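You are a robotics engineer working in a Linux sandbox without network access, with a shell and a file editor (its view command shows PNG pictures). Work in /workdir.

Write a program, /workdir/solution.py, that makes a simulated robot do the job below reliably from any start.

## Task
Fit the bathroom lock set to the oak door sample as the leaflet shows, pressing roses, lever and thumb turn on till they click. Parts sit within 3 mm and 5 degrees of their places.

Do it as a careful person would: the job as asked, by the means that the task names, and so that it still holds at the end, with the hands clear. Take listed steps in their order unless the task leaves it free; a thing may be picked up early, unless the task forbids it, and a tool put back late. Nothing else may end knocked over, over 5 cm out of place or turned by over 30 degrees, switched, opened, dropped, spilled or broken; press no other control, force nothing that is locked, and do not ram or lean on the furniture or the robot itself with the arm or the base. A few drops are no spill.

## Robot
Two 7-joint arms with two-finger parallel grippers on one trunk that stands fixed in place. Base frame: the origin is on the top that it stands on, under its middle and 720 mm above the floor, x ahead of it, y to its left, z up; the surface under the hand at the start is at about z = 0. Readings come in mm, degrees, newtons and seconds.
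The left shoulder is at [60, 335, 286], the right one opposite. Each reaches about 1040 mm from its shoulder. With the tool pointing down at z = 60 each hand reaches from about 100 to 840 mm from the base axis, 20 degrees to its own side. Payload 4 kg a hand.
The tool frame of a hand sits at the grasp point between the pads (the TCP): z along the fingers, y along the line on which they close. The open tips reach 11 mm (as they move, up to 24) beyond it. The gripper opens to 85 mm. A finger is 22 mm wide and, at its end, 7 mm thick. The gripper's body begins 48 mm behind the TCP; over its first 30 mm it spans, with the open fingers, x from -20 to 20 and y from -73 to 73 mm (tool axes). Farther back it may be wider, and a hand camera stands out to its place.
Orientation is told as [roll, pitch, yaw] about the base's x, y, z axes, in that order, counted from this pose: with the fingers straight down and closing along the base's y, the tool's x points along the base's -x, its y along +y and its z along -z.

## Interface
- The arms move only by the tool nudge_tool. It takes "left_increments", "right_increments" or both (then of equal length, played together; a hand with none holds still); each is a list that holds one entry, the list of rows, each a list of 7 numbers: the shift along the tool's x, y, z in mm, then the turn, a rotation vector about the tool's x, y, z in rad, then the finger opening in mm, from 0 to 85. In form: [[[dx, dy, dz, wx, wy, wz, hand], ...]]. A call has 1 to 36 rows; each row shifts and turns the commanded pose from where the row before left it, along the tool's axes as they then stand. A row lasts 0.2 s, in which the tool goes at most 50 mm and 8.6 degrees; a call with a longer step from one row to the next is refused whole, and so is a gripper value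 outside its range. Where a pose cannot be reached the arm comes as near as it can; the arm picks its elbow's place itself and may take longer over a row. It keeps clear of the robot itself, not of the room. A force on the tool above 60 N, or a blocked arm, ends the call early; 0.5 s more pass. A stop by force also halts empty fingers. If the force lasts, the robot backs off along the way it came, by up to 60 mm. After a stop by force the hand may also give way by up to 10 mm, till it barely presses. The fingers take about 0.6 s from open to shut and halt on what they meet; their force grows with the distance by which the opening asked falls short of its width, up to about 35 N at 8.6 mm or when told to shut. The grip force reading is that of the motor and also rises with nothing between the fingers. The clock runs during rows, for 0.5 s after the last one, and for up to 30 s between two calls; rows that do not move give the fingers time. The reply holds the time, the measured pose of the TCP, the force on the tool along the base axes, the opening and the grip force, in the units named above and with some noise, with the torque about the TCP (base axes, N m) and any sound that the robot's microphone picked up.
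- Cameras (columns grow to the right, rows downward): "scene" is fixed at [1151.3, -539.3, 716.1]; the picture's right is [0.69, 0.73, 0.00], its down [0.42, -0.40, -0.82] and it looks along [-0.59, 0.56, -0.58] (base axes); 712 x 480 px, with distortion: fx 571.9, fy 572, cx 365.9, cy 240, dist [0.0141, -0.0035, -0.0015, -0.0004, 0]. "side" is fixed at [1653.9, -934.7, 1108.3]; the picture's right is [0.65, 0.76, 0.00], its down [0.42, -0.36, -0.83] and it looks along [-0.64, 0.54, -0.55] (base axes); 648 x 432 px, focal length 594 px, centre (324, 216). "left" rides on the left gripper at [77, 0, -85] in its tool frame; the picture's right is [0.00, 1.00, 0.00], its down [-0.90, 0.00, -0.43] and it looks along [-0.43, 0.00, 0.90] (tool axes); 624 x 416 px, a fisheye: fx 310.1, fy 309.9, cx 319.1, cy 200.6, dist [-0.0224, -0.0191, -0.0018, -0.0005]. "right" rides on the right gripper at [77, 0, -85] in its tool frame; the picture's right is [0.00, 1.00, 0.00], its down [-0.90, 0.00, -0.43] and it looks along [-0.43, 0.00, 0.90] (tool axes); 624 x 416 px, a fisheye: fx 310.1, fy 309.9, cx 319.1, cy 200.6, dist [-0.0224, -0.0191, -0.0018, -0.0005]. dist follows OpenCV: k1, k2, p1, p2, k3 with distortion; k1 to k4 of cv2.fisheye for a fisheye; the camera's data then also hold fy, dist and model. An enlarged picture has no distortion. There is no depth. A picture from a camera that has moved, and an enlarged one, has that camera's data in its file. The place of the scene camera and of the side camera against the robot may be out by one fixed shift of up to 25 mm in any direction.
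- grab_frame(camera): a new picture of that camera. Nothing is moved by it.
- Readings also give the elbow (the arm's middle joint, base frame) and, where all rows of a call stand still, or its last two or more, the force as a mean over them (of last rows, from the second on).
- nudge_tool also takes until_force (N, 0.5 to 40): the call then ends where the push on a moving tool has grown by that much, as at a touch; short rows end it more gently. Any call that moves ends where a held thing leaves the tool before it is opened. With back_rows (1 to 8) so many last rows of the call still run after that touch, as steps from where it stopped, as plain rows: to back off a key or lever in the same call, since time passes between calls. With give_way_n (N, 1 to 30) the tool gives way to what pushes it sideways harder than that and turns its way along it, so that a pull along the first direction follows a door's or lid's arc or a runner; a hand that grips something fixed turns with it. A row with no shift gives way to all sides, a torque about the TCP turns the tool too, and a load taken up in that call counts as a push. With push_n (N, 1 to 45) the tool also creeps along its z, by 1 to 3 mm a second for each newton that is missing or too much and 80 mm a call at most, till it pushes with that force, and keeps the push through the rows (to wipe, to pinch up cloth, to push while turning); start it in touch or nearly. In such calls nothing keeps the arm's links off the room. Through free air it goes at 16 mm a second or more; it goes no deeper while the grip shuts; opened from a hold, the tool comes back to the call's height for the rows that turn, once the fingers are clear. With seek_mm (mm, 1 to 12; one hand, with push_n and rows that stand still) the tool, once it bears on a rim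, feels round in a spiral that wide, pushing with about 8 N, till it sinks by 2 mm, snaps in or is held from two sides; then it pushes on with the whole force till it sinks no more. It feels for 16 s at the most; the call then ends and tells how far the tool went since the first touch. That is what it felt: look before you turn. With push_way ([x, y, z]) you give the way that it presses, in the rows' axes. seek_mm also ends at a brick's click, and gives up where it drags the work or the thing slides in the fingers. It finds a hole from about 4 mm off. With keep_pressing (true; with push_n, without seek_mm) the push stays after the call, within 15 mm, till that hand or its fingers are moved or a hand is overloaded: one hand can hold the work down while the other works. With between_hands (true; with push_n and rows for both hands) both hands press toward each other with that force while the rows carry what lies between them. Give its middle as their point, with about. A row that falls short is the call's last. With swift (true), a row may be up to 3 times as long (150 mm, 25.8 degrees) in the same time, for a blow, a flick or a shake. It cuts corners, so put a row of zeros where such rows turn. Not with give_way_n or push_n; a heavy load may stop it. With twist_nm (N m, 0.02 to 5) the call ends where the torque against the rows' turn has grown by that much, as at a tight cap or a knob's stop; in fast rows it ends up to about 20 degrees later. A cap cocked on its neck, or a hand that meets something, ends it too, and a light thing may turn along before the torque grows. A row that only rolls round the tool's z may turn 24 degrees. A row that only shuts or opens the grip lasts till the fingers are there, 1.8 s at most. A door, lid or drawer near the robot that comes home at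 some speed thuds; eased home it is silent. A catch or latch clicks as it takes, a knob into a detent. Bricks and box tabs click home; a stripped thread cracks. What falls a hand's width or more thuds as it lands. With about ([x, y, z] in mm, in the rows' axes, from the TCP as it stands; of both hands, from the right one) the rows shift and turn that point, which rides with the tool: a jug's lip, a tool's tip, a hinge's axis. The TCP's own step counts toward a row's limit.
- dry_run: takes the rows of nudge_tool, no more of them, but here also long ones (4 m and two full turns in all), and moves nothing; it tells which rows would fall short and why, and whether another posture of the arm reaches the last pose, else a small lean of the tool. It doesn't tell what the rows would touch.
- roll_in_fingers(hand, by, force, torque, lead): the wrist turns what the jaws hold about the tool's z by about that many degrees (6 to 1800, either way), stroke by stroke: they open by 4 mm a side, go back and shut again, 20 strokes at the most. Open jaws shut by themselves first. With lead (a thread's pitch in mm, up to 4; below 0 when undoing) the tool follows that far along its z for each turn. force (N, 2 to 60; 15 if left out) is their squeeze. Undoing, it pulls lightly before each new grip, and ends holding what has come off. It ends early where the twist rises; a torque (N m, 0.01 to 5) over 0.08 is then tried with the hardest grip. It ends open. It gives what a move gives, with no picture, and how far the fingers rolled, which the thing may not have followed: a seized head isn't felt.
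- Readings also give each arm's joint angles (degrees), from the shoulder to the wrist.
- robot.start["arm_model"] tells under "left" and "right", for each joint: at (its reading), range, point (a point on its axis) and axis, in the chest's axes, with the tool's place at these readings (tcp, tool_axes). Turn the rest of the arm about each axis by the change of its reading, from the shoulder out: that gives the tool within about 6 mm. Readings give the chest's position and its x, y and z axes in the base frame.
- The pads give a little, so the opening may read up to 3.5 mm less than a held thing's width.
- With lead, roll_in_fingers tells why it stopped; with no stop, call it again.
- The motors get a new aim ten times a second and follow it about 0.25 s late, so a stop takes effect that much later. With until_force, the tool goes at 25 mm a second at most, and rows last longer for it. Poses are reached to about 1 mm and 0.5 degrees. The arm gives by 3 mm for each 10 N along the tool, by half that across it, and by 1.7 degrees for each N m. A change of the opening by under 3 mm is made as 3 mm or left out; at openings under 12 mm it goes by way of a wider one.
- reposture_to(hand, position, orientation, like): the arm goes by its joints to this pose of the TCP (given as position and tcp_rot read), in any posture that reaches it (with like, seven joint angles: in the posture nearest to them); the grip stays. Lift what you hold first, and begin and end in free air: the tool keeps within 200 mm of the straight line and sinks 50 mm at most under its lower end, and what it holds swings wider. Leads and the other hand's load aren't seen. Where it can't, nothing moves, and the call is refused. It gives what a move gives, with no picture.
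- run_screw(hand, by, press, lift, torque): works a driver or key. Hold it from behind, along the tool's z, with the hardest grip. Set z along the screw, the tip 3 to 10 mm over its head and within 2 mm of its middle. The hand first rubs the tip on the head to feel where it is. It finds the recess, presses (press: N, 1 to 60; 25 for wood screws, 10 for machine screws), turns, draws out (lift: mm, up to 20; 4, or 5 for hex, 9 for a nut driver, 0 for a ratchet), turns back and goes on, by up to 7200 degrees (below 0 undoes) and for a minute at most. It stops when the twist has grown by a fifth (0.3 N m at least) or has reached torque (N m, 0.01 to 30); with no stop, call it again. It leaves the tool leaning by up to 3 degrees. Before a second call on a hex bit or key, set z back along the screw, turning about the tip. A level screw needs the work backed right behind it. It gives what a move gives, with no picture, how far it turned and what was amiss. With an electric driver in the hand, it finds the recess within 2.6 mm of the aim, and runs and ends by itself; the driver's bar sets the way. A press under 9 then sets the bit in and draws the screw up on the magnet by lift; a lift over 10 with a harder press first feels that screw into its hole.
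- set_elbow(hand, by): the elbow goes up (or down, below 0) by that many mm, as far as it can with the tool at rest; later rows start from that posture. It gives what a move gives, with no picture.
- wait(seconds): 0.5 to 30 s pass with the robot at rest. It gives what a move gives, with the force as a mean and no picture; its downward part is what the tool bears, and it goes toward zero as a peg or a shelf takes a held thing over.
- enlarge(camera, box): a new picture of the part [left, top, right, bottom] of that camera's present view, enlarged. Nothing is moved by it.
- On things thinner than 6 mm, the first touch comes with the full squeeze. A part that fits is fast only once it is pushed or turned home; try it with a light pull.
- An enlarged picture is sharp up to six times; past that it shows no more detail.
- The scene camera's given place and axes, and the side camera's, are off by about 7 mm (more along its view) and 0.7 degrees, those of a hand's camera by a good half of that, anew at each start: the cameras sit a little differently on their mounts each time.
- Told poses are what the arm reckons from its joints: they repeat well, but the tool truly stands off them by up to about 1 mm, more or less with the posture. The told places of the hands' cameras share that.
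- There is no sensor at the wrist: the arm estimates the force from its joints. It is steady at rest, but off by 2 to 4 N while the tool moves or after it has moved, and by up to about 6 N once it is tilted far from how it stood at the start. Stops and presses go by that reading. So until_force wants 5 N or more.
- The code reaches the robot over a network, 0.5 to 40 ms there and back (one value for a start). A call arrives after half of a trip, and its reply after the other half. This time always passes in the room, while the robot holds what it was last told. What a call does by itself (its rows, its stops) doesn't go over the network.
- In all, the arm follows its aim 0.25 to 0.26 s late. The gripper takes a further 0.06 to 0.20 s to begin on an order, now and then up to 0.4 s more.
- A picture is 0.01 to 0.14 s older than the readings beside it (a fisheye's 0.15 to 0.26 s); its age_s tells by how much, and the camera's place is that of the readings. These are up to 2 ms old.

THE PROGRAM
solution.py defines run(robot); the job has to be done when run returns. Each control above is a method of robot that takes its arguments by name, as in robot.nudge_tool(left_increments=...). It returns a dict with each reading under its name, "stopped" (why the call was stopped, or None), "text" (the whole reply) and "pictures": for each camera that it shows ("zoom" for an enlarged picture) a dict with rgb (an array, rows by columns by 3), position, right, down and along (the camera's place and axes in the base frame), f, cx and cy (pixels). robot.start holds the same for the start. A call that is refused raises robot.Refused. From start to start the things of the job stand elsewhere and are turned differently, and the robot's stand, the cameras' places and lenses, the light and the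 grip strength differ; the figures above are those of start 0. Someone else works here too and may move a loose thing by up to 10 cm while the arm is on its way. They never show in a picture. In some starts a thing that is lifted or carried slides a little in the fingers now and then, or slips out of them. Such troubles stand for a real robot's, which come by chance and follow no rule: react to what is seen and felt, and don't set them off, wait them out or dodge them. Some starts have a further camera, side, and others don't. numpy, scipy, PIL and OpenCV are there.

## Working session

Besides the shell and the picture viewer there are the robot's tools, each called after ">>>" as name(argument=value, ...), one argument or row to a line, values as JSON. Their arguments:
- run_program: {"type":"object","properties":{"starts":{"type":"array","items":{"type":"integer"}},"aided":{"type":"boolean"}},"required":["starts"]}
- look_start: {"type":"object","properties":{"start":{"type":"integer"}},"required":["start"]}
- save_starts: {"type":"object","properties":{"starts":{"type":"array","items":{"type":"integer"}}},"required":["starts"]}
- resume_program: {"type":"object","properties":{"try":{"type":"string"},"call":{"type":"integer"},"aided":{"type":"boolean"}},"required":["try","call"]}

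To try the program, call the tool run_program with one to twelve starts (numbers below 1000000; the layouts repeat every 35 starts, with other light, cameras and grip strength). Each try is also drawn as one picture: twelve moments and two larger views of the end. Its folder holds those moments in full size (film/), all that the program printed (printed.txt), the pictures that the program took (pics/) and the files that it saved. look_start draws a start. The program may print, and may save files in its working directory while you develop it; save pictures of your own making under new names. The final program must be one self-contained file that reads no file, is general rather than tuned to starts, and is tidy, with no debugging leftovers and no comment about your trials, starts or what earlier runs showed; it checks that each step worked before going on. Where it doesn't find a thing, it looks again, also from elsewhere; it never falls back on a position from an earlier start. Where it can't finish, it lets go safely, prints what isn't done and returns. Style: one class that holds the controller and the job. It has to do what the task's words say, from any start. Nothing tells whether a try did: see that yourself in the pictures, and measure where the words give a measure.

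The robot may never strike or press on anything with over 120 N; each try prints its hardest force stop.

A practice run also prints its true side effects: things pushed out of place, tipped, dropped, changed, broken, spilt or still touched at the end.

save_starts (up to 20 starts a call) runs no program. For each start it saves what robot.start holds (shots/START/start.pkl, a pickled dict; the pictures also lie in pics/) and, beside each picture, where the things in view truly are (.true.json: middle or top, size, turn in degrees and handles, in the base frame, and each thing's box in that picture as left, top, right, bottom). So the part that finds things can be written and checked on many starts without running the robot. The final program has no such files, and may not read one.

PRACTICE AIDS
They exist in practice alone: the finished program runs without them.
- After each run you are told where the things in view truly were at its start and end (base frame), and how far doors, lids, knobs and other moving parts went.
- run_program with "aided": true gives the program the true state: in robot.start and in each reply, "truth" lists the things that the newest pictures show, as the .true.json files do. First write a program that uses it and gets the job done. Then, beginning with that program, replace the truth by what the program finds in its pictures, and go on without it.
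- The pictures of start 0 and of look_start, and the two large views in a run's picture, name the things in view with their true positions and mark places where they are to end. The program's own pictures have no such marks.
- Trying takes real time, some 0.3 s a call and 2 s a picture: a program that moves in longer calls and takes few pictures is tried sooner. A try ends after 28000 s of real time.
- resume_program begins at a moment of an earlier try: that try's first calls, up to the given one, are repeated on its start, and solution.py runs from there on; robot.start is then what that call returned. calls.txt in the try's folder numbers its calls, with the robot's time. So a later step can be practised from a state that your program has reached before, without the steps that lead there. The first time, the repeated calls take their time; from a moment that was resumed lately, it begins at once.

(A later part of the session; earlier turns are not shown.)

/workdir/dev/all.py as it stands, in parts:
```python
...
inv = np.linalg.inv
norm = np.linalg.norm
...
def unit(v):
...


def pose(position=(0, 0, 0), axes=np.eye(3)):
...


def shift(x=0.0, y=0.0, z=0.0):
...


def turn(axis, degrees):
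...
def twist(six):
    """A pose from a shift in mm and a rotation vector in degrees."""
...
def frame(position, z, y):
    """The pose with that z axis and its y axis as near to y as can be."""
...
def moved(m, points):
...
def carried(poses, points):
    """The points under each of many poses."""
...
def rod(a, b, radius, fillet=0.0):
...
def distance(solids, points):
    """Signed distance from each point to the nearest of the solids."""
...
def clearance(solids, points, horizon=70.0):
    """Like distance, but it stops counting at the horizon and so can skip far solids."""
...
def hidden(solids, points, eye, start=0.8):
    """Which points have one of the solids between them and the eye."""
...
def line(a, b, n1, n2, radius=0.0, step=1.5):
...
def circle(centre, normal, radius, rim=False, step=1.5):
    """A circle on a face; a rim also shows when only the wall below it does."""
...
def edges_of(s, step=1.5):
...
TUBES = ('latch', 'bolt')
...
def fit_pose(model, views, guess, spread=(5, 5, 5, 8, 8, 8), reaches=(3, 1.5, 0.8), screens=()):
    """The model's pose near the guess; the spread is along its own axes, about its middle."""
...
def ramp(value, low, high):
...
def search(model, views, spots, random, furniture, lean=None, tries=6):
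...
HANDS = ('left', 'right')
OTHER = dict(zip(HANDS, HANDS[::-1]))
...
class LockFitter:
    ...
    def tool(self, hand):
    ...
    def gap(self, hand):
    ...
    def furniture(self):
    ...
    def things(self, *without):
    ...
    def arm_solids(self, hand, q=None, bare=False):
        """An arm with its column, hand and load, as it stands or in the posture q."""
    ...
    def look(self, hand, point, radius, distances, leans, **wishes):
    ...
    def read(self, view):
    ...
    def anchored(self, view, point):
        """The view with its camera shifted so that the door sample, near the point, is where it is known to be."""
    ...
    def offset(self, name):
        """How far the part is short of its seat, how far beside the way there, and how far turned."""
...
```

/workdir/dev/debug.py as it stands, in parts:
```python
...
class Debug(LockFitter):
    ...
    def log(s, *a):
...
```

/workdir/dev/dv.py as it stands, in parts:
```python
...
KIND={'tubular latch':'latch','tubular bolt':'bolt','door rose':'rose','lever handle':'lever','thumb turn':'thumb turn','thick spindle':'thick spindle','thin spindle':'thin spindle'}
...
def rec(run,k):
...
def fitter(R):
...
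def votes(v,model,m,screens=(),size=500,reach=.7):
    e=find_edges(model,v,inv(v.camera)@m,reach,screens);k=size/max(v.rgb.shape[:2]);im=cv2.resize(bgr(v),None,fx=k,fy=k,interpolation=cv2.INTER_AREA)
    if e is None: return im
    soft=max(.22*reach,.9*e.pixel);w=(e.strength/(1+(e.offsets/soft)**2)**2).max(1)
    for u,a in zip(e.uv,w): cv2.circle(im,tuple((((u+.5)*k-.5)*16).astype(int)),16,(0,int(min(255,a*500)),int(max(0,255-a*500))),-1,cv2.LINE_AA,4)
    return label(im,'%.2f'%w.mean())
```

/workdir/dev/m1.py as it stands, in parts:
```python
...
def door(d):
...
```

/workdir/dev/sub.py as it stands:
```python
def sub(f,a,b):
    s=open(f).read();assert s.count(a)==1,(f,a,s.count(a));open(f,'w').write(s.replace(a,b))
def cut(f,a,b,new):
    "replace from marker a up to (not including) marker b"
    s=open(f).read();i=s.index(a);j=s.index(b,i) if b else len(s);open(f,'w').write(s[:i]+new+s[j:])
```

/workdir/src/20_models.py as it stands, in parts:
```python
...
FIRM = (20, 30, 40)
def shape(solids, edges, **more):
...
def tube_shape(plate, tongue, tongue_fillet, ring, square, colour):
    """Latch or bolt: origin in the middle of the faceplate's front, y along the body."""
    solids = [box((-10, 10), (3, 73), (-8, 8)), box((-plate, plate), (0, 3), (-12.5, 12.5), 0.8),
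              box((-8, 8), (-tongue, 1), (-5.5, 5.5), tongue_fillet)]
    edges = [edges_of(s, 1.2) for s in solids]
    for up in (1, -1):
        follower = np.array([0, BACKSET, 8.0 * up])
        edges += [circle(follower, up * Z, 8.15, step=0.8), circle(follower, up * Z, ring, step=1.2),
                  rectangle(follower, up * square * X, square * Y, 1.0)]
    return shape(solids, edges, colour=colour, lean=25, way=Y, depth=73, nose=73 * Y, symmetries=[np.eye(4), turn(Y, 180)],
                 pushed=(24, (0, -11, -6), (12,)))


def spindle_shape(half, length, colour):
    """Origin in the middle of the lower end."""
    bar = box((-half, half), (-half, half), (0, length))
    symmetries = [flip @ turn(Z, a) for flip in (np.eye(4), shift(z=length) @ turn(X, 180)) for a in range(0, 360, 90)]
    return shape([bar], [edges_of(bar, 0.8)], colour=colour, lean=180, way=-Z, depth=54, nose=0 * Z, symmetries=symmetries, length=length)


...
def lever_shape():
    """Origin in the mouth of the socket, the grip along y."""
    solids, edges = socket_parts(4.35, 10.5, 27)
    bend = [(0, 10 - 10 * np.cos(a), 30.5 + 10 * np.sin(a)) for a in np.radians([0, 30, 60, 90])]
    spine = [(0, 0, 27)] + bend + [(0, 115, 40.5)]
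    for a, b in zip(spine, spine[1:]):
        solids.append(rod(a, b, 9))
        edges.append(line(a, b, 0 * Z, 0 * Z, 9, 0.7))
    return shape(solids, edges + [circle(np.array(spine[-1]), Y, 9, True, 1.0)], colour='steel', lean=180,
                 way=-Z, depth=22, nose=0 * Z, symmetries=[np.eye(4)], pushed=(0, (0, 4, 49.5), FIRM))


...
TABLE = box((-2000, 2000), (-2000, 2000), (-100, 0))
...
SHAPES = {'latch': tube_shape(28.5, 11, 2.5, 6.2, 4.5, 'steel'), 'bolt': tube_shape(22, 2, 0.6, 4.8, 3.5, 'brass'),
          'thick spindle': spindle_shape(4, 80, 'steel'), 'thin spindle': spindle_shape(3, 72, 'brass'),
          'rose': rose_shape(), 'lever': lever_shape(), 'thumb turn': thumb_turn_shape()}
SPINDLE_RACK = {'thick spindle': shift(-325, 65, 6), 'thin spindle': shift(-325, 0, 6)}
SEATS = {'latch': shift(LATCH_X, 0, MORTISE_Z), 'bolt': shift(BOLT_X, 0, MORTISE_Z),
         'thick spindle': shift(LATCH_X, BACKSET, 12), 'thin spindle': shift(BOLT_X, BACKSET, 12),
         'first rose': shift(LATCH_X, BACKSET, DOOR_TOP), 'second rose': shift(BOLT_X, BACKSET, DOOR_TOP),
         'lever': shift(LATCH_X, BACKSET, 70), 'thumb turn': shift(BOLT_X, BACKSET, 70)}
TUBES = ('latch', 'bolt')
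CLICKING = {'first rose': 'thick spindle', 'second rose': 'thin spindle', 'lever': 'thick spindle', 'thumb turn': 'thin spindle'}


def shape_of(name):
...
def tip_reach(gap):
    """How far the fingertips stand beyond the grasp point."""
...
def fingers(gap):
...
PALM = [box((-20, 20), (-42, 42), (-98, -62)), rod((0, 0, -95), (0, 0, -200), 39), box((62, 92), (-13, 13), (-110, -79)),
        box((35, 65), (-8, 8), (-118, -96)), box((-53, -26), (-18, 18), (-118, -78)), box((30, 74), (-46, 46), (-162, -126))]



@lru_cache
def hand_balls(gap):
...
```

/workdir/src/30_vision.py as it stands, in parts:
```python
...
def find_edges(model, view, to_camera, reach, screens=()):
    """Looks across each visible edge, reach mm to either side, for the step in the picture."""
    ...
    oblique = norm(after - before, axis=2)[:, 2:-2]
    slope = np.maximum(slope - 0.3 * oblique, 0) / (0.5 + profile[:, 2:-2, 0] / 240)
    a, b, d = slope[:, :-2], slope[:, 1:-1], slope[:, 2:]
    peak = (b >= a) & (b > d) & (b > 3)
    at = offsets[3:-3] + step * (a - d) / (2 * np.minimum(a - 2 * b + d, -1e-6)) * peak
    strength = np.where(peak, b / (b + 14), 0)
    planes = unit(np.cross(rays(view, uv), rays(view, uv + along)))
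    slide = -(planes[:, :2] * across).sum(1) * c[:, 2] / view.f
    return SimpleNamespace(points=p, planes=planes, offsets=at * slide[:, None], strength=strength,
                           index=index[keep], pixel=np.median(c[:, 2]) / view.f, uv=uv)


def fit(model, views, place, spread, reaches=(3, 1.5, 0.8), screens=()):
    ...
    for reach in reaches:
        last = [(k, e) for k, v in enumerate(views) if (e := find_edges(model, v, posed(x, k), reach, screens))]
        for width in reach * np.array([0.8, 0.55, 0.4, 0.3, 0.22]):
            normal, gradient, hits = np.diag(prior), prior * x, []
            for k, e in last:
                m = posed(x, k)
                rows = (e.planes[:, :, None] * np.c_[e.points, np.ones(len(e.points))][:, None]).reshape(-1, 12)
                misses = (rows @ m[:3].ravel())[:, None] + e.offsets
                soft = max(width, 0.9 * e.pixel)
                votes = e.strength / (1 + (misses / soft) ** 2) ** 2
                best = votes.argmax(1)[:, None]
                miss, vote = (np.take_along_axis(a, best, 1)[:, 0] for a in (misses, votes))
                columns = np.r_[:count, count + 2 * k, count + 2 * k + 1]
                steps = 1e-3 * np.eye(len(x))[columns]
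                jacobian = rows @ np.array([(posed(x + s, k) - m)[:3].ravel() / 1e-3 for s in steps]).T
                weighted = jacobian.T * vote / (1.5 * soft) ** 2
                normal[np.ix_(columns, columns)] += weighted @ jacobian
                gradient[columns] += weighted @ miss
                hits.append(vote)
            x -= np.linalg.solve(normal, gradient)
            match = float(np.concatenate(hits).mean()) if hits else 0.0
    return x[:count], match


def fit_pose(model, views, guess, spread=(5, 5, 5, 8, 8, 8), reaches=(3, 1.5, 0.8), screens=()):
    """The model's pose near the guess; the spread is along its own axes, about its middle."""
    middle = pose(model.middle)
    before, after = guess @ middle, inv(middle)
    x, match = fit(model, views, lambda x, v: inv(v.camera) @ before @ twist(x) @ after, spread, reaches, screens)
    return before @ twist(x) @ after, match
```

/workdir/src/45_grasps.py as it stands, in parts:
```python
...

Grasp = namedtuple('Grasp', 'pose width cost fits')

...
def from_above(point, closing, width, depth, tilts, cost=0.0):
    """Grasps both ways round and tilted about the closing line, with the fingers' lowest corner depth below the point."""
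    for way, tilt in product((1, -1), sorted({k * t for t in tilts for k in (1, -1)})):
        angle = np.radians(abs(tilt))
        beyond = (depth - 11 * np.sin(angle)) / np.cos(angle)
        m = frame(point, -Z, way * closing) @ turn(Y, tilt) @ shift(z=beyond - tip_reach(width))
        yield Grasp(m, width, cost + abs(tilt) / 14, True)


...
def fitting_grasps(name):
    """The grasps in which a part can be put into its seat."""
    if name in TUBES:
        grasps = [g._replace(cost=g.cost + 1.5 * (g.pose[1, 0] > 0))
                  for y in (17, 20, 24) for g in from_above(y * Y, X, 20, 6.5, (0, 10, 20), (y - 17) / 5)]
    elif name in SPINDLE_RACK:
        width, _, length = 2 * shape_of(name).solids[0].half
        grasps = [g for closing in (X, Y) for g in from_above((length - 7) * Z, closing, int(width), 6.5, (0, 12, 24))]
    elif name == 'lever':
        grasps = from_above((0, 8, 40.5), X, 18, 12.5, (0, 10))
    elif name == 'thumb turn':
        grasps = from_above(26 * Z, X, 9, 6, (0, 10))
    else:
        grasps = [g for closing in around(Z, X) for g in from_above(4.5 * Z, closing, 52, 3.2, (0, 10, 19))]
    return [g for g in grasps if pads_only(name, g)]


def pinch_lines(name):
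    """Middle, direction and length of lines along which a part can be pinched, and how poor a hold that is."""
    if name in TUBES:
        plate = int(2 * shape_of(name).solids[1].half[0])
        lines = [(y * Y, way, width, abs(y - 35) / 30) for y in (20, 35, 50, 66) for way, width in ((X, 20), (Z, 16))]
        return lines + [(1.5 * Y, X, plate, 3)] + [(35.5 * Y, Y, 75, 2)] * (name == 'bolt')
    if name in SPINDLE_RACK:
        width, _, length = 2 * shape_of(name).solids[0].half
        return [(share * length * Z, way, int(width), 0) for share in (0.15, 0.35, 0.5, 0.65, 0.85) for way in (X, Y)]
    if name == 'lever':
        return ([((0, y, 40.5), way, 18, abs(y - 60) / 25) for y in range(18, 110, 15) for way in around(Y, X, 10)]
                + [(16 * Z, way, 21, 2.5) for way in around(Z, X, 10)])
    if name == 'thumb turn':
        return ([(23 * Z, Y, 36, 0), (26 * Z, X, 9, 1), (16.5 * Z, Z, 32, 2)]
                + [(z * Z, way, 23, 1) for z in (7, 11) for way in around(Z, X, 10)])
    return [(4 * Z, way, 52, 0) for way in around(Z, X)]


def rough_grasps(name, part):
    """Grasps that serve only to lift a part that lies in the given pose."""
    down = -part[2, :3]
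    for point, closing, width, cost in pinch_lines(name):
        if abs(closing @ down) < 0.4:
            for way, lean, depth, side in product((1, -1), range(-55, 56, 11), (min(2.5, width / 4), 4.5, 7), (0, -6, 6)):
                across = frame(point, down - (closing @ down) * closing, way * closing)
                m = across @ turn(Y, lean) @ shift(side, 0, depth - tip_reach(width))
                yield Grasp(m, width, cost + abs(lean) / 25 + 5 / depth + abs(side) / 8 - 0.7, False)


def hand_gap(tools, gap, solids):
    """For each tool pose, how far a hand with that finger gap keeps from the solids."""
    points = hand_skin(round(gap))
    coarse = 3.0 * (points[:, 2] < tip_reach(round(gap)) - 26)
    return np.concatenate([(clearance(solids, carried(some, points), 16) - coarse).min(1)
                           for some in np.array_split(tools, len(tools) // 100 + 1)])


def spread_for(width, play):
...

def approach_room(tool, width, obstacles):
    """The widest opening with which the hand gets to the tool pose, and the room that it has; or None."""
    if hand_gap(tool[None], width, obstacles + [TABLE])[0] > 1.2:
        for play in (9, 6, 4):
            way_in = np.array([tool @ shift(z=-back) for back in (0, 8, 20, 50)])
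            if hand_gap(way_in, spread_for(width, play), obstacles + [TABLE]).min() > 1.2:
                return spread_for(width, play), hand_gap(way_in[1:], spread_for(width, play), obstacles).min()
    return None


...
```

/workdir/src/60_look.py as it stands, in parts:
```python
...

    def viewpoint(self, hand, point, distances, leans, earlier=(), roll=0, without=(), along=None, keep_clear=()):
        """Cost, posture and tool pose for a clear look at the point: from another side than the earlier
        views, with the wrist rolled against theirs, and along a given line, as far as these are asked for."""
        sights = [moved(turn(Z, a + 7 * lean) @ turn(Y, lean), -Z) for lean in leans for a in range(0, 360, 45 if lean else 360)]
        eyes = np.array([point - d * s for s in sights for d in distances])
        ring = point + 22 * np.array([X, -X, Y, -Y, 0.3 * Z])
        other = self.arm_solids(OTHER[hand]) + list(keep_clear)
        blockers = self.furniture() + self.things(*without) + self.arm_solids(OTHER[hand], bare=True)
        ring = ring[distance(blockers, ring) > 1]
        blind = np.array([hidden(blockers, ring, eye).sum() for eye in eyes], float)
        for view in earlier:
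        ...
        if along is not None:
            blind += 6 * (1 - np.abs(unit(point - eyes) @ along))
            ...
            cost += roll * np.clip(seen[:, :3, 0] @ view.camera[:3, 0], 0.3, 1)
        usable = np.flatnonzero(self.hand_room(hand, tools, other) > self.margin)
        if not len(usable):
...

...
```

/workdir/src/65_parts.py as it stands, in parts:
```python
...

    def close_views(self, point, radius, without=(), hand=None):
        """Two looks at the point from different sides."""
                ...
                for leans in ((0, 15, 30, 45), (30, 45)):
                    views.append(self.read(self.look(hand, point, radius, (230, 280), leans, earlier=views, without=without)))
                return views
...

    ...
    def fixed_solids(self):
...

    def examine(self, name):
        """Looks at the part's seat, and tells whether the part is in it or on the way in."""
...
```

View /workdir/v/a.png

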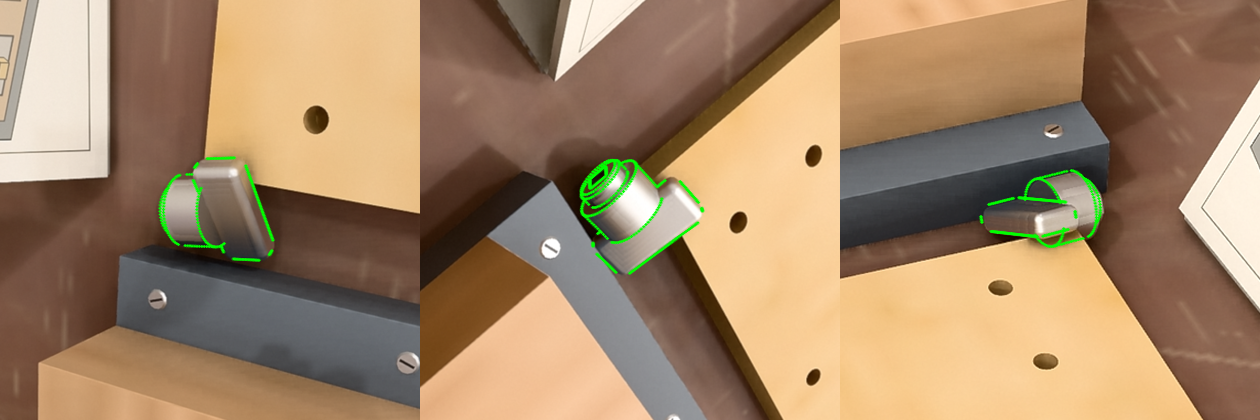

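```bash
cd /workdir && cp -r src src_022 && cat > /tmp/ed1.py <<'E'
exec(open('/workdir/dev/sub.py').read())
M='src/20_models.py'
sub(M,"""        solids.append(rod(a, b, 9))
        edges.append(line(a, b, 0 * Z, 0 * Z, 9, 0.7))
    return shape(solids, edges + [circle(np.array(spine[-1]), Y, 9, True, 1.0)], colour='steel', lean=180,
                 way=-Z, depth=22, nose=0 * Z, symmetries=[np.eye(4)], pushed=(0, (0, 4, 49.5), FIRM))""",
"""        solids.append(rod(a, b, 9.5))
        edges.append(line(a, b, 0 * Z, 0 * Z, 9.5, 0.7))
    return shape(solids, edges + [circle(np.array(spine[-1]), Y, 9.5, True, 1.0)], colour='steel', lean=180,
                 way=-Z, depth=22, nose=0 * Z, symmetries=[np.eye(4)], pushed=(0, (0, 4, 50), FIRM))""")
sub(M,"[(0, 115, 40.5)]","[(0, 115.5, 40.5)]")
sub(M,"""    return shape([bar], [edges_of(bar, 0.8)], colour=colour, lean=180, way=-Z, depth=54, nose=0 * Z, symmetries=symmetries, length=length)""",
"""    coarse, fine = edges_of(bar, 1.1), edges_of(bar, 0.3)
    edges = [coarse[np.abs(coarse[:, 5]) > 0.5], fine[np.abs(fine[:, 5]) < 0.5]]
    return shape([bar], edges, colour=colour, lean=180, way=-Z, depth=54, nose=0 * Z, symmetries=symmetries,
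                 length=length, pushed=(0, (0, 0, length), (8,)))""")
sub(M,"pushed=(24, (0, -11, -6), (12,)))","pushed=(24, (0, -11, -6), (10, 18)))")
sub(M,"""TUBES = ('latch', 'bolt')
""","""TUBES = ('latch', 'bolt')
THROUGH = {'thick spindle': 'latch', 'thin spindle': 'bolt'}
""")
sub(M,"(-162, -126))]\n\n\n\n","(-162, -126))]\n\n\n")

V='src/30_vision.py'
sub(V,"""    return SimpleNamespace(points=p, planes=planes, offsets=at * slide[:, None], strength=strength,
                           index=index[keep], pixel=np.median(c[:, 2]) / view.f, uv=uv)
""","""    blur = np.maximum(np.minimum(0.06 * model.edges[index[keep], 12:], 0.6), 0.9 * np.median(c[:, 2]) / view.f)
    return SimpleNamespace(points=p, planes=planes, offsets=at * slide[:, None], strength=strength, blur=blur)
""")
sub(V,"soft = max(width, 0.9 * e.pixel)","soft = np.maximum(width, e.blur)")
sub(V,"jacobian.T * vote / (1.5 * soft) ** 2","jacobian.T * vote / (1.5 * soft[:, 0]) ** 2")
sub(V,"""    return before @ twist(x) @ after, match
""","""    return before @ twist(x) @ after, match


def support(model, views, part, screens, tolerance=0.45):
    \"\"\"How well each edge point of the part shows in the views (0 to 1). Points that lie against
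    the screens are left out, since an edge may show there without the part.\"\"\"
    found = [np.zeros(0)]
    for view in views:
        if e := find_edges(model, view, inv(view.camera) @ part, 3 * tolerance, screens):
            votes = e.strength / (1 + (e.offsets / np.maximum(tolerance, e.blur)) ** 2) ** 2
            found.append(votes.max(1)[clearance(screens, moved(part, e.points), 5) > 1.5])
    return np.concatenate(found)
""")

G='src/45_grasps.py'
sub(G,"Grasp = namedtuple('Grasp', 'pose width cost fits')","Grasp = namedtuple('Grasp', 'pose width cost fits point closing')")
sub(G,"yield Grasp(m, width, cost + abs(tilt) / 14, True)","yield Grasp(m, width, cost + abs(tilt) / 14, True, point, closing)")
sub(G,"from_above((0, 8, 40.5), X, 18,","from_above((0, 8, 40.5), X, 19,")
sub(G,"((0, y, 40.5), way, 18,","((0, y, 40.5), way, 19,")
cut(G,"def rough_grasps","def hand_gap",'''def rough_grasps(name, part, random, count):
    """Grasps that serve only to lift a part that lies in the given pose. A bar with flat sides
    rocks into line with the pads, so they may close more level than it lies."""
    down = -part[2, :3]
    lines = [entry for entry in pinch_lines(name) if abs(entry[1] @ down) < 0.4]
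    odds = np.array([np.exp(-5 * abs(closing @ down)) for _, closing, _, _ in lines])
    for k in random.choice(len(lines), count, p=odds / odds.sum()) if lines else ():
        point, closing, width, cost = lines[k]
        lean, depth, side = random.uniform(-55, 55), random.uniform(0.5, min(1 + width / 2, 8)), random.triangular(-8, 0, 8)
        pads = unit(closing - (name in SPINDLE_RACK) * (closing @ down) * down) * random.choice((1, -1))
        m = frame(point, down - (pads @ down) * pads, pads) @ turn(Y, lean) @ shift(side, 0, depth - tip_reach(width))
        yield Grasp(m, width, cost + abs(lean) / 25 + 5 / (depth + 1) + abs(side) / 8 - 0.6, False, point, closing)


def clamped(part, grasp):
    """The part's pose in the tool's axes once the pads have centred it and set its pinched faces square."""
    point, closing = moved(part, grasp.point), part[:3, :3] @ grasp.closing
    rock = np.degrees(np.cross(closing * np.sign(closing[1]), Y))
    return pose(point * (1, 0, 1)) @ twist(np.r_[0, 0, 0, rock]) @ pose(-point) @ part


''')
sub(G,"""def approach_room(tool, width, obstacles):
    \"\"\"The widest opening with which the hand gets to the tool pose, and the room that it has; or None.\"\"\"
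    if hand_gap(tool[None], width, obstacles + [TABLE])[0] > 1.2:
        for play in (9, 6, 4):
            way_in = np.array([tool @ shift(z=-back) for back in (0, 8, 20, 50)])
            if hand_gap(way_in, spread_for(width, play), obstacles + [TABLE]).min() > 1.2:""",
"""def approach_room(tool, width, obstacles, margin):
    \"\"\"The widest opening with which the hand gets to the tool pose, and the room that it has; or None.\"\"\"
    if hand_gap(tool[None], width, obstacles + [TABLE])[0] > margin:
        for play in (9, 6, 4, 2.5)[:3 if margin > 1 else 4]:
            way_in = np.array([tool @ shift(z=-back) for back in (0, 8, 20, 50)])
            if hand_gap(way_in, spread_for(width, play), obstacles + [TABLE]).min() > margin:""")

L='src/60_look.py'
cut(L,"    def viewpoint(","        usable = np.flatnonzero",'''    def viewpoint(self, hand, point, distances, leans, earlier=(), roll=0, without=(), along=None, keep_clear=(), targets=None):
        """Cost, posture and tool pose for a clear look at the targets round the point: from another side than the
        earlier views, with the wrist rolled against theirs, and along a given line, as far as these are asked for."""
        sights = [moved(turn(Z, a + 7 * lean) @ turn(Y, lean), -Z) for lean in leans for a in range(0, 360, 45 if lean else 360)]
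        eyes = np.array([point - d * s for s in sights for d in distances])
        targets = point + 22 * np.array([X, -X, Y, -Y, 0.3 * Z]) if targets is None else targets
        other = self.arm_solids(OTHER[hand]) + list(keep_clear)
        blockers = self.furniture() + self.things(*without) + self.arm_solids(OTHER[hand], bare=True)
        targets = np.r_[targets[distance(blockers, targets) > 1], [point]]
        blind = np.array([6 * hidden(blockers, targets, eye).mean() for eye in eyes])
        for view in earlier:
            blind += 6 * ramp(unit(point - eyes) @ unit(point - view.camera[:3, 3]), np.cos(0.7), np.cos(0.35))
        if along is not None:
            blind += 6 * (1 - np.abs(unit(point - eyes) @ along))
        mount = self.mounts[hand] @ self.fixes[hand]
        tools = np.array([frame(eye, point - eye, X + 0.1 * Y) @ turn(Z, a) @ turn(X, -11) @ inv(mount)
                          for eye in eyes for a in range(0, 360, 45)])
        behind_fingers = hidden(fingers(round(self.gap(hand))), carried(inv(tools), targets).reshape(-1, 3), mount[:3, 3])
        cost = np.repeat(blind, 8) + 12 * behind_fingers.reshape(len(tools), -1).mean(1)
        for view in earlier:
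            cost += roll * np.clip((tools @ mount)[:, :3, 0] @ view.camera[:3, 0], 0.3, 1)
''')
E
python /tmp/ed1.py && sed -i 's/soft=max(.22\*reach,.9\*e.pixel)/soft=np.maximum(.22*reach,e.blur)/; s/for u,a in zip(e.uv,w)/for u,a in zip(project(v,moved(m,e.points)),w)/' dev/dv.py && export OMP_NUM_THREADS=1 OPENBLAS_NUM_THREADS=1 && cat > dev/t14.py <<'E'
# seat check on all saved examine views, against the truth
exec(open('/workdir/dev/dv.py').read())
import re
def cases():
    for f in sorted(glob.glob('/workdir/runs/02[1-9]*/log.txt')+glob.glob('/workdir/runs/0[3-9]*/log.txt')):
        for l in open(f):
            if m:=re.search(r' examine (.*?) v(\d+)-(\d+)',l): yield f.split('/')[3],m.group(1),int(m.group(3))
def true_of(R,name,near):
    ts=[t for t in R.view.truth if t['name'] in KIND and SHAPES[KIND[t['name']]] is shape_of(name) and 'centre' in t]
    return min(ts,key=lambda t:norm(near-t['centre'])) if ts else None
def one(run,name,k,fitted=None):
    Rs=[rec(run,k-1),rec(run,k)];s=fitter(Rs[0]);model,seat=shape_of(name),s.door@SEATS[name];t0=time.time()
    s.fitted=[n for n in s.fitted if n!=name]
    views=[s.anchored(R.view,R.point) for R in Rs];part,shown=s.in_seat(name,views)
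    t=true_of(Rs[1],name,moved(seat,model.middle));tr=t and moved(inv(seat),t['centre'])-model.middle
    s.parts[name]=part
    print(run[:3]+run[9:].rjust(3),k,name[:7].ljust(7),'%.2f'%shown,np.array(s.offset(name)).round(1),'true',None if t is None else tr.round(0),'err',(moved(part,model.middle)-t['centre']).round(1) if t and norm(tr)<60 else '','%.1fs'%(time.time()-t0),flush=True)
if __name__=='__main__':
    for run,name,k in sorted(cases(),key=lambda c:c[1]):
        if any(a in name or a==run[:3] for a in sys.argv[1:]): one(run,name,k)
E
```

```text
(no output)
```

```bash
cd /workdir && cat > /tmp/ed2.py <<'E'
exec(open('/workdir/dev/sub.py').read())
P='src/65_parts.py'
cut(P,"    def examine(",None,'''    def in_seat(self, name, views):
        """The pose on the way into its seat in which the part best explains the views, and how well it shows there."""
        model, seat, screens = shape_of(name), self.door @ SEATS[name], self.fixed_solids()

        def evidence(part, tolerance):
            return (support(model, views, part, screens, tolerance) - 0.12 - 0.08 * tolerance).sum()

        guesses = [seat @ pose(-short * model.way - out * Y) for short in np.arange(0, min(model.depth, 50), 1.5)
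                   for out in ((0, 2, 4) if name in THROUGH else (0,))]
        guesses = [seat] + sorted(guesses[1:] + [self.parts.get(name, seat)], key=lambda part: -evidence(part, 1.0))[:4]
        found = [fit_pose(model, views, guess, (1, 1, 1, 1, 1, 2), (2.5, 1.2, 0.7), screens)[0] for guess in guesses]
        part = max(found, key=lambda part: evidence(part, 0.45))
        votes = support(model, views, part, screens)
        return part, votes.sum() / (len(votes) + 10)

    def examine(self, name):
        """Looks at the part's seat, and tells whether the part is in it or on the way in."""
        model, seat = shape_of(name), self.door @ SEATS[name]
        targets = moved(seat, model.points[::len(model.points) // 150 + 1])
        targets = targets[distance(self.fixed_solids(), targets) > 1]
        point = moved(seat, -6 * Y) if name in TUBES else targets.mean(0)
        hand = min(HANDS, key=lambda h: norm(self.tool(h)[:3, 3] - point) + 2000 * bool(self.loads[h]))
        views = self.close_views(point, 90, [name], hand, targets)
        part, shown = self.in_seat(name, [self.anchored(view, point) for view in views])
        if shown < 0.2:
            self.parts.pop(name, None)
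            return False
        self.parts[name] = part
        return True
''')
sub(P,"def close_views(self, point, radius, without=(), hand=None):","def close_views(self, point, radius, without=(), hand=None, targets=None):")
sub(P,"""                    views.append(self.read(self.look(hand, point, radius, (230, 280), leans, earlier=views, without=without)))""",
"""                    view = self.look(hand, point, radius, (230, 280), leans, earlier=views, without=without, targets=targets)
                    views.append(self.read(view))""")
E
python /tmp/ed2.py; export OMP_NUM_THREADS=1 OPENBLAS_NUM_THREADS=1; (python dev/t14.py latch bolt spindle > /tmp/a.txt 2>&1 &  python dev/t14.py rose lever thumb > /tmp/b.txt 2>&1; wait); cat /tmp/a.txt /tmp/b.txt | sed 's/  */ /g'
```

```text
021 0 32 bolt 0.35 [2.5 0.5 0.6] true [ 0. -0. 0.] err [ 0.4 -2.1 -0.3] 1.1s
021 12 32 bolt 0.45 [-0. 0.4 0.9] true [ 0. 0. -0.] err [-1. -0.1 0.5] 1.1s
021 14 32 bolt 0.29 [2.1 1.8 0.3] true [0. 0. 0.] err [ 1. -2.3 -1.6] 1.2s
022 0 34 bolt 0.35 [2.6 0.6 0.8] true [-0. -0. -0.] err [ 0.4 -2.3 0.1] 1.1s
022 1 34 bolt 0.36 [2.6 0.7 0.7] true [ 1. -0. -0.] err [-0.3 -2.5 0.1] 1.2s
022 12 34 bolt 0.21 [8.6 0.3 0.2] true [ 0. 0. -0.] err [-0.8 -8.8 0.3] 1.1s
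022 14 34 bolt 0.29 [2.1 1.8 0.4] true [0. 0. 0.] err [ 1.1 -2.3 -1.5] 1.3s
022 5 37 bolt 0.38 [2.6 0.6 0.5] true [-0. 1. -1.] err [-3.4 -0.6 0.7] 1.2s
022 7 38 bolt 0.33 [2.5 0.5 0.7] true [ 0. 0. -0.] err [ 0.3 -2.6 0.1] 1.1s
021 0 24 latch 0.25 [2.6 0.8 0.8] true [ 0. -1. 0.] err [ 0.4 -1.7 -0.4] 1.2s
021 12 24 latch 0.26 [2.7 0.9 0.8] true [ 0. -0. -0.] err [-0.1 -2.4 -0. ] 1.1s
021 14 24 latch 0.31 [2.7 0.5 0.5] true [ 0. -0. 0.] err [ 0.3 -2.3 -0.3] 1.2s
022 0 25 latch 0.25 [2.6 0.8 0.7] true [-0. -1. -0.] err [ 0.4 -1.8 -0.1] 1.2s
022 1 25 latch 0.45 [9.8 0.8 0.5] true [ 1. -10. -0.] err [-0.7 0.6 -0.4] 1.2s
022 12 25 latch 0.22 [2.2 1.3 0.6] true [ 0. -0. -0.] err [ 0. -1.8 -0.6] 1.3s
022 14 25 latch 0.30 [2.6 0.8 0.7] true [ 0. -0. 0.] err [ 0.4 -2.3 -0.5] 1.3s
022 5 28 latch 0.30 [2.7 0.6 0.6] true [-0. 0. -1.] err [-2.9 -0.7 0.7] 1.3s
022 7 25 latch 0.24 [2.7 0.8 0.8] true [ 0. -0. -0.] err [ 0.1 -2.3 -0. ] 1.2s
022 7 27 latch 0.25 [2.7 0.8 0.8] true [ 0. -0. -0.] err [ 0.1 -2.3 -0.1] 1.1s
021 0 40 thick s 0.46 [-0.1 1.6 0.7] true [ 0. -2. 0.] err [-0.7 -0.1 -0.2] 1.9s
021 12 40 thick s 0.21 [10.7 2. 1.2] true [27. -0. 18.] err [-27.1 -1.7 -6.8] 1.8s
021 12 42 thick s 0.13 [10. 3.1 0.8] true [27. -0. 18.] err [-27.2 -3. -7.6] 2.2s
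021 12 54 thick s 0.12 [35. 2.3 0.1] true [27. 2. 18.] err [-27.3 -4. 17.4] 1.9s
021 12 73 thick s 0.49 [9.3 2.9 1.8] true [ 0. -2. 10.] err [-0.9 0.2 -0.3] 1.8s
021 12 77 thick s 0.36 [9.9 2.2 1.2] true [ 0. -2. 10.] err [-0.6 0.6 0.4] 1.9s
021 14 48 thick s 0.52 [9.7 0.4 2.3] true [ 1. -0. 10.] err [ 0.1 0.9 -0.6] 1.8s
021 14 54 thick s 0.09 [3.1 4.2 1. ] true [ -88. -176. -48.] err 1.9s
021 14 83 thick s 0.39 [-0.6 0.9 0.9] true [ 0. -0. 0.] err [ 0.8 0.4 -0.9] 2.4s
022 12 46 thick s 0.34 [-0.7 1.6 1.2] true [ 0. -0. -0.] err [-0.4 -0.4 -0.4] 1.9s
022 14 39 thick s 0.21 [-0.3 0.4 0.6] true [-198. 10. -42.] err 1.8s
022 5 46 thick s 0.51 [0.1 0.4 0.5] true [-0. 0. -1.] err [-0. -0.3 0.7] 1.7s
022 7 47 thick s 0.32 [0.4 0.1 2. ] true [ 0. -0. -0.] err [0. 0.2 0.6] 1.9s
022 7 68 thick s 0.43 [-0.2 0.7 2.4] true [ 0. -0. -0.] err [-0.3 -0.2 0.1] 1.9s
021 0 53 thin sp 0.40 [0.1 2.4 0.8] true [ 0. -3. 0.] err [-0.1 0.1 0. ] 1.7s
021 0 68 thin sp 0.36 [0.5 3.5 0.7] true [ 0. -3. 0.] err [-0.6 -0.5 0.4] 1.7s
022 12 69 thin sp 0.48 [0. 0.6 0.4] true [ 0. -0. -0.] err [ 0.2 -0.1 0.3] 1.7s
022 5 55 thin sp 0.35 [0.1 0.3 1. ] true [-0. 0. -1.] err [-0.2 -0.5 0.8] 1.9s
022 7 105 thin sp 0.41 [8.9 4.6 1.5] true [ 0. -4. 10.] err [-0.4 -0. -0.7] 1.5s
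022 7 108 thin sp 0.34 [9.4 5. 1.7] true [ 0. -4. 10.] err [-0.3 -0.4 -0.2] 1.7s
022 12 74 first r 0.03 [-0.1 1. 0.2] true [ 145. -129. -57.] err 0.8s
022 12 92 first r 0.43 [1.8 0.5 0.5] true [ 0. -0. 1.] err [-0.2 0.8 0.6] 0.8s
022 12 94 first r 0.51 [0.3 0. 0.2] true [ 0. -0. 0.] err [-0.4 0.4 0.1] 0.8s
022 5 66 first r 0.59 [1.5 0.4 0.1] true [-0. 0. 1.] err [-0.3 0.3 0.7] 0.8s
022 5 68 first r 0.63 [0.4 0.1 0.1] true [-0. 0. -0.] err [-0.2 -0. 0.6] 0.8s
022 7 119 first r 0.47 [1.4 0.5 0.2] true [ 0. -0. 1.] err [-0. 0.9 0.2] 0.8s
022 7 121 first r 0.47 [0.3 0.1 0.3] true [ 0. -0. 0.] err [-0.2 0.4 0.1] 0.9s
022 12 118 lever 0.50 [0.5 0.3 0.5] true [ 0. -1. -1.] err [-0.3 0.7 1.6] 1.0s
022 12 136 lever 0.47 [0.6 0.5 0.8] true [-1. -1. -1.] err [0.2 1.1 1.6] 1.0s
022 5 85 lever 0.07 [4.9 1.4 1.1] true [-79. 148. -86.] err 1.1s
022 5 103 lever 0.55 [0.2 0.1 1. ] true [ 1. -0. -1.] err [0.1 0.1 1.7] 0.9s
022 7 143 lever 0.41 [0.1 0.2 0.5] true [ 0. -1. -1.] err [-0.8 0.9 1.2] 1.0s
022 7 152 lever 0.40 [-0.2 0.4 1.2] true [ 1. -1. -1.] err [-0.5 1. 0.7] 1.0s
022 7 165 lever 0.40 [0.4 0.1 1.2] true [ 1. -1. -1.] err [-0.3 0.8 1.4] 0.9s
022 7 180 lever 0.41 [0.3 0.1 1.2] true [ 1. -1. -1.] err [-0.3 0.8 1.4] 1.0s
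022 7 198 lever 0.41 [0.3 0.1 1.2] true [ 1. -1. -1.] err [-0.3 0.8 1.4] 1.0s
022 7 219 lever 0.40 [-0.3 0.1 2.7] true [ 2. -1. -1.] err [0. 0.9 0.5] 1.0s
022 7 243 lever 0.39 [-0. 0.4 0.5] true [ 0. -1. -1.] err [-0.3 1. 1. ] 1.1s
022 7 261 lever 0.41 [0.2 0.1 0.5] true [ 0. -1. -1.] err [-0. 0.7 1.1] 1.1s
022 7 270 lever 0.41 [0.2 0.1 0.5] true [ 0. -1. -1.] err [-0. 0.7 1.1] 1.1s
022 7 279 lever 0.40 [0.3 0.1 0.5] true [ 0. -1. -1.] err [-0.1 0.8 1.4] 1.1s
022 12 105 second 0.45 [1.5 0.2 0.4] true [ 0. -0. 1.] err [-0.3 0.4 0.3] 1.0s
022 12 107 second 0.52 [0.1 0.1 0.1] true [ 0. -0. 0.] err [-0.5 0.5 -0.1] 0.9s
022 5 79 second 0.64 [1.3 0.1 0.2] true [-0. 0. 1.] err [-0.2 -0.1 0.5] 0.9s
022 5 81 second 0.64 [0.2 0.1 0.1] true [-0. 0. -0.] err [-0.2 -0.1 0.4] 0.9s
022 7 132 second 0.49 [-0. 0.1 0.3] true [ 0. -0. 0.] err [-0.3 0.5 -0.2] 0.9s
022 12 147 thumb t 0.30 [0. 0.1 1.5] true [ 0. -0. -0.] err [-0.5 0.3 0.3] 0.8s
022 5 116 thumb t 0.51 [0.3 0.2 0.8] true [-0. 0. -1.] err [-0.2 -0.1 1. ] 0.8s
```

```bash
cd /workdir && cat > /tmp/ed3.py <<'E'
exec(open('/workdir/dev/sub.py').read())
V='src/30_vision.py'
cut(V,"def support(",None,'''def support(model, views, part, screens, tolerance=0.45):
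    """For each edge point of the part in the views: how well it shows (0 to 1), and its distance from the screens."""
    found = [np.zeros((2, 0))]
    for view in views:
        if e := find_edges(model, view, inv(view.camera) @ part, 3 * tolerance, screens):
            votes = e.strength / (1 + (e.offsets / np.maximum(tolerance, e.blur)) ** 2) ** 2
            found.append([votes.max(1), clearance(screens, moved(part, e.points), 5)])
    return np.concatenate(found, 1)
''')
P='src/65_parts.py'
sub(P,"(support(model, views, part, screens, tolerance) - 0.12 - 0.08 * tolerance).sum()","(support(model, views, part, screens, tolerance)[0] - 0.16 - 0.1 * tolerance).sum()")
sub(P,"""        votes = support(model, views, part, screens)
        return part, votes.sum() / (len(votes) + 10)""","""        votes, room = support(model, views, part, screens)
        return part, votes[room > 1].sum() / ((room > 1).sum() + 10)""")
sub(P,'''"""The pose on the way into its seat in which the part best explains the views, and how well it shows there."""''',
'''"""The pose on the way into its seat in which the part best explains the views, and how well it shows there.
        Edges that lie against the door prove nothing, since the empty seat shows them too."""''')
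E
python /tmp/ed3.py; export OMP_NUM_THREADS=1 OPENBLAS_NUM_THREADS=1; cat > /tmp/t.py <<'E'
__name__='x';exec(open('/workdir/dev/t14.py').read())
for run,k in (('022_start0',25),('022_start1',25),('022_start12',25),('022_start14',25),('022_start5',28),('022_start7',25)): one(run,'bolt',k)
for run,k in (('022_start0',34),('022_start1',34),('022_start12',34),('022_start14',34),('022_start5',37),('022_start7',38)): one(run,'thin spindle',k)
for run,k in (('022_start0',25),('022_start1',25),('022_start12',25),('022_start14',25),('022_start5',28),('022_start7',25)): one(run,'thick spindle',k)
for run,k in (('022_start12',107),('022_start5',81),('022_start7',132)): one(run,'thumb turn',k)
for run in ('022_start0','022_start1','022_start12','022_start14'): one(run,'latch',4);one(run,'bolt',8)
E
(python dev/t14.py latch bolt thick > /tmp/a.txt 2>&1 &  python /tmp/t.py > /tmp/b.txt 2>&1; wait); cat /tmp/a.txt | cut -c1-100| sed 's/  */ /g'; echo absent;  cut -c1-45 /tmp/b.txt | sed 's/  */ /g'
```

```text
021 0 32 bolt 0.43 [-0.1 0.1 0.8] true [ 0. -0. 0.] err [-0.3 0.5 -0.4] 1.0s
021 12 32 bolt 0.26 [0.8 0.8 0.7] true [ 0. 0. -0.] err [-0.5 -1. 1.1] 1.0s
021 14 32 bolt 0.24 [1. 0.9 0.4] true [0. 0. 0.] err [-0.1 -1.1 0.4] 1.0s
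022 0 34 bolt 0.28 [2.6 0.7 0.5] true [-0. -0. -0.] err [ 0.5 -2.4 -0. ] 1.1s
022 1 34 bolt 0.55 [-0.2 0.2 0.3] true [ 1. -0. -0.] err [-0.8 0.2 -0.1] 1.1s
022 12 34 bolt 0.27 [0.8 0.9 0.9] true [ 0. 0. -0.] err [-0.5 -1. 1.1] 1.1s
022 14 34 bolt 0.22 [1. 0.9 0.2] true [0. 0. 0.] err [-0. -1.2 0.4] 1.1s
022 5 37 bolt 0.36 [2.7 0.6 0.4] true [-0. 1. -1.] err [-3.4 -0.6 0.6] 1.0s
022 7 38 bolt 0.47 [-0.1 0.1 0.4] true [ 0. 0. -0.] err [-0.5 0.1 0.2] 1.0s
021 0 24 latch 0.25 [2.6 0.8 0.8] true [ 0. -1. 0.] err [ 0.4 -1.7 -0.4] 1.0s
021 12 24 latch 0.26 [2.7 0.9 0.8] true [ 0. -0. -0.] err [-0.1 -2.4 -0. ] 1.0s
021 14 24 latch 0.30 [2.7 0.5 0.5] true [ 0. -0. 0.] err [ 0.3 -2.3 -0.3] 1.0s
022 0 25 latch 0.25 [2.6 0.8 0.7] true [-0. -1. -0.] err [ 0.4 -1.8 -0.1] 1.0s
022 1 25 latch 0.45 [9.8 0.8 0.5] true [ 1. -10. -0.] err [-0.7 0.6 -0.4] 1.1s
022 12 25 latch 0.21 [2.2 1.3 0.6] true [ 0. -0. -0.] err [ 0. -1.8 -0.6] 1.1s
022 14 25 latch 0.30 [2.6 0.8 0.7] true [ 0. -0. 0.] err [ 0.4 -2.3 -0.5] 1.0s
022 5 28 latch 0.23 [3.2 0.8 0.9] true [-0. 0. -1.] err [-3.4 -0.9 1.5] 1.0s
022 7 25 latch 0.25 [2.7 0.8 0.8] true [ 0. -0. -0.] err [ 0.1 -2.3 -0. ] 1.0s
022 7 27 latch 0.25 [2.7 0.8 0.8] true [ 0. -0. -0.] err [ 0.1 -2.3 -0.1] 1.0s
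021 0 40 thick s 0.46 [-0.1 1.6 0.7] true [ 0. -2. 0.] err [-0.7 -0.1 -0.2] 1.6s
021 12 40 thick s 0.21 [2.6 2.1 2. ] true [27. -0. 18.] err [-27.8 -2.1 -14.9] 1.6s
021 12 42 thick s 0.13 [10. 3.1 0.8] true [27. -0. 18.] err [-27.2 -3. -7.6] 1.9s
021 12 54 thick s 0.08 [1.5 2. 0.9] true [27. 2. 18.] err [-27.6 -4.1 -16. ] 1.6s
021 12 73 thick s 0.49 [9.3 2.9 1.8] true [ 0. -2. 10.] err [-0.9 0.2 -0.3] 1.7s
021 12 77 thick s 0.36 [9.9 2.2 1.2] true [ 0. -2. 10.] err [-0.6 0.6 0.4] 1.8s
021 14 48 thick s 0.52 [9.7 0.4 2.3] true [ 1. -0. 10.] err [ 0.1 0.9 -0.6] 1.6s
021 14 54 thick s 0.09 [3.1 4.2 1. ] true [ -88. -176. -48.] err 1.8s
021 14 83 thick s 0.39 [-0.6 0.9 0.9] true [ 0. -0. 0.] err [ 0.8 0.4 -0.9] 1.9s
022 12 46 thick s 0.34 [-0.7 1.6 1.2] true [ 0. -0. -0.] err [-0.4 -0.4 -0.4] 1.7s
022 14 39 thick s 0.21 [-0.3 0.4 0.6] true [-198. 10. -42.] err 1.6s
022 5 46 thick s 0.51 [0.1 0.4 0.5] true [-0. 0. -1.] err [-0. -0.3 0.7] 1.6s
022 7 47 thick s 0.32 [0.4 0.1 2. ] true [ 0. -0. -0.] err [0. 0.2 0.6] 1.9s
022 7 68 thick s 0.43 [-0.2 0.7 2.4] true [ 0. -0. -0.] err [-0.3 -0.2 0.1] 1.7s
absent
022 0 25 bolt 0.38 [130.4 290.9 21.7] tr
022 1 25 bolt 0.38 [2. 1.4 0.8] true [-2
022 12 25 bolt 0.55 [ 60.4 57.3 155. ] tr
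022 14 25 bolt 0.23 [3.9 0.6 1.2] true [-4
022 5 28 bolt 0.19 [3. 1.2 0.2] true [-3
022 7 25 bolt 0.24 [4. 1. 1.3] true [-3
022 0 34 thin sp 0.00 [ -6. 369.4 0. ] tr
022 1 34 thin sp 0.00 [ -6. 369.4 0. ] tr
022 12 34 thin sp 0.00 [ -6. 369.4 0. ] tr
022 14 34 thin sp 0.00 [ -6. 369.4 0. ] tr
022 5 37 thin sp 0.00 [ -6. 369.4 0. ] tr
022 7 38 thin sp 0.00 [ -6. 369.4 0. ] tr
022 0 25 thick s 0.00 [ -6. 280.1 0. ] tr
022 1 25 thick s 0.00 [ -6. 280.1 0. ] tr
022 12 25 thick s 0.00 [ -6. 280.1 0. ] tr
022 14 25 thick s 0.00 [ -6. 280.1 0. ] tr
022 5 28 thick s 0.00 [ -6. 280.1 0. ] tr
022 7 25 thick s 0.00 [ -6. 280.1 0. ] tr
022 12 107 thumb t 0.44 [-52.8 166.2 115.1] t
022 5 81 thumb t 0.47 [-53.8 121.6 120.2] tr
022 7 132 thumb t 0.00 [-54.9 230.6 127.1] t
022 0 4 latch 0.00 [0. 0. 0.] true [ -82. 
022 0 8 bolt 0.00 [0.5 0.1 0.2] true [-30
022 1 4 latch 0.02 [-0. 0.3 0.1] true [
022 1 8 bolt 0.47 [3.2 0.1 0.3] true [-29
022 12 4 latch 0.18 [4.7 1.2 1.8] true [-11
022 12 8 bolt 0.61 [3. 0.3 0.4] true [ -3
022 14 4 latch 0.45 [3.1 0.6 0.4] true [ -5
022 14 8 bolt 0.34 [1.6 0.2 0.1] true [-45
```

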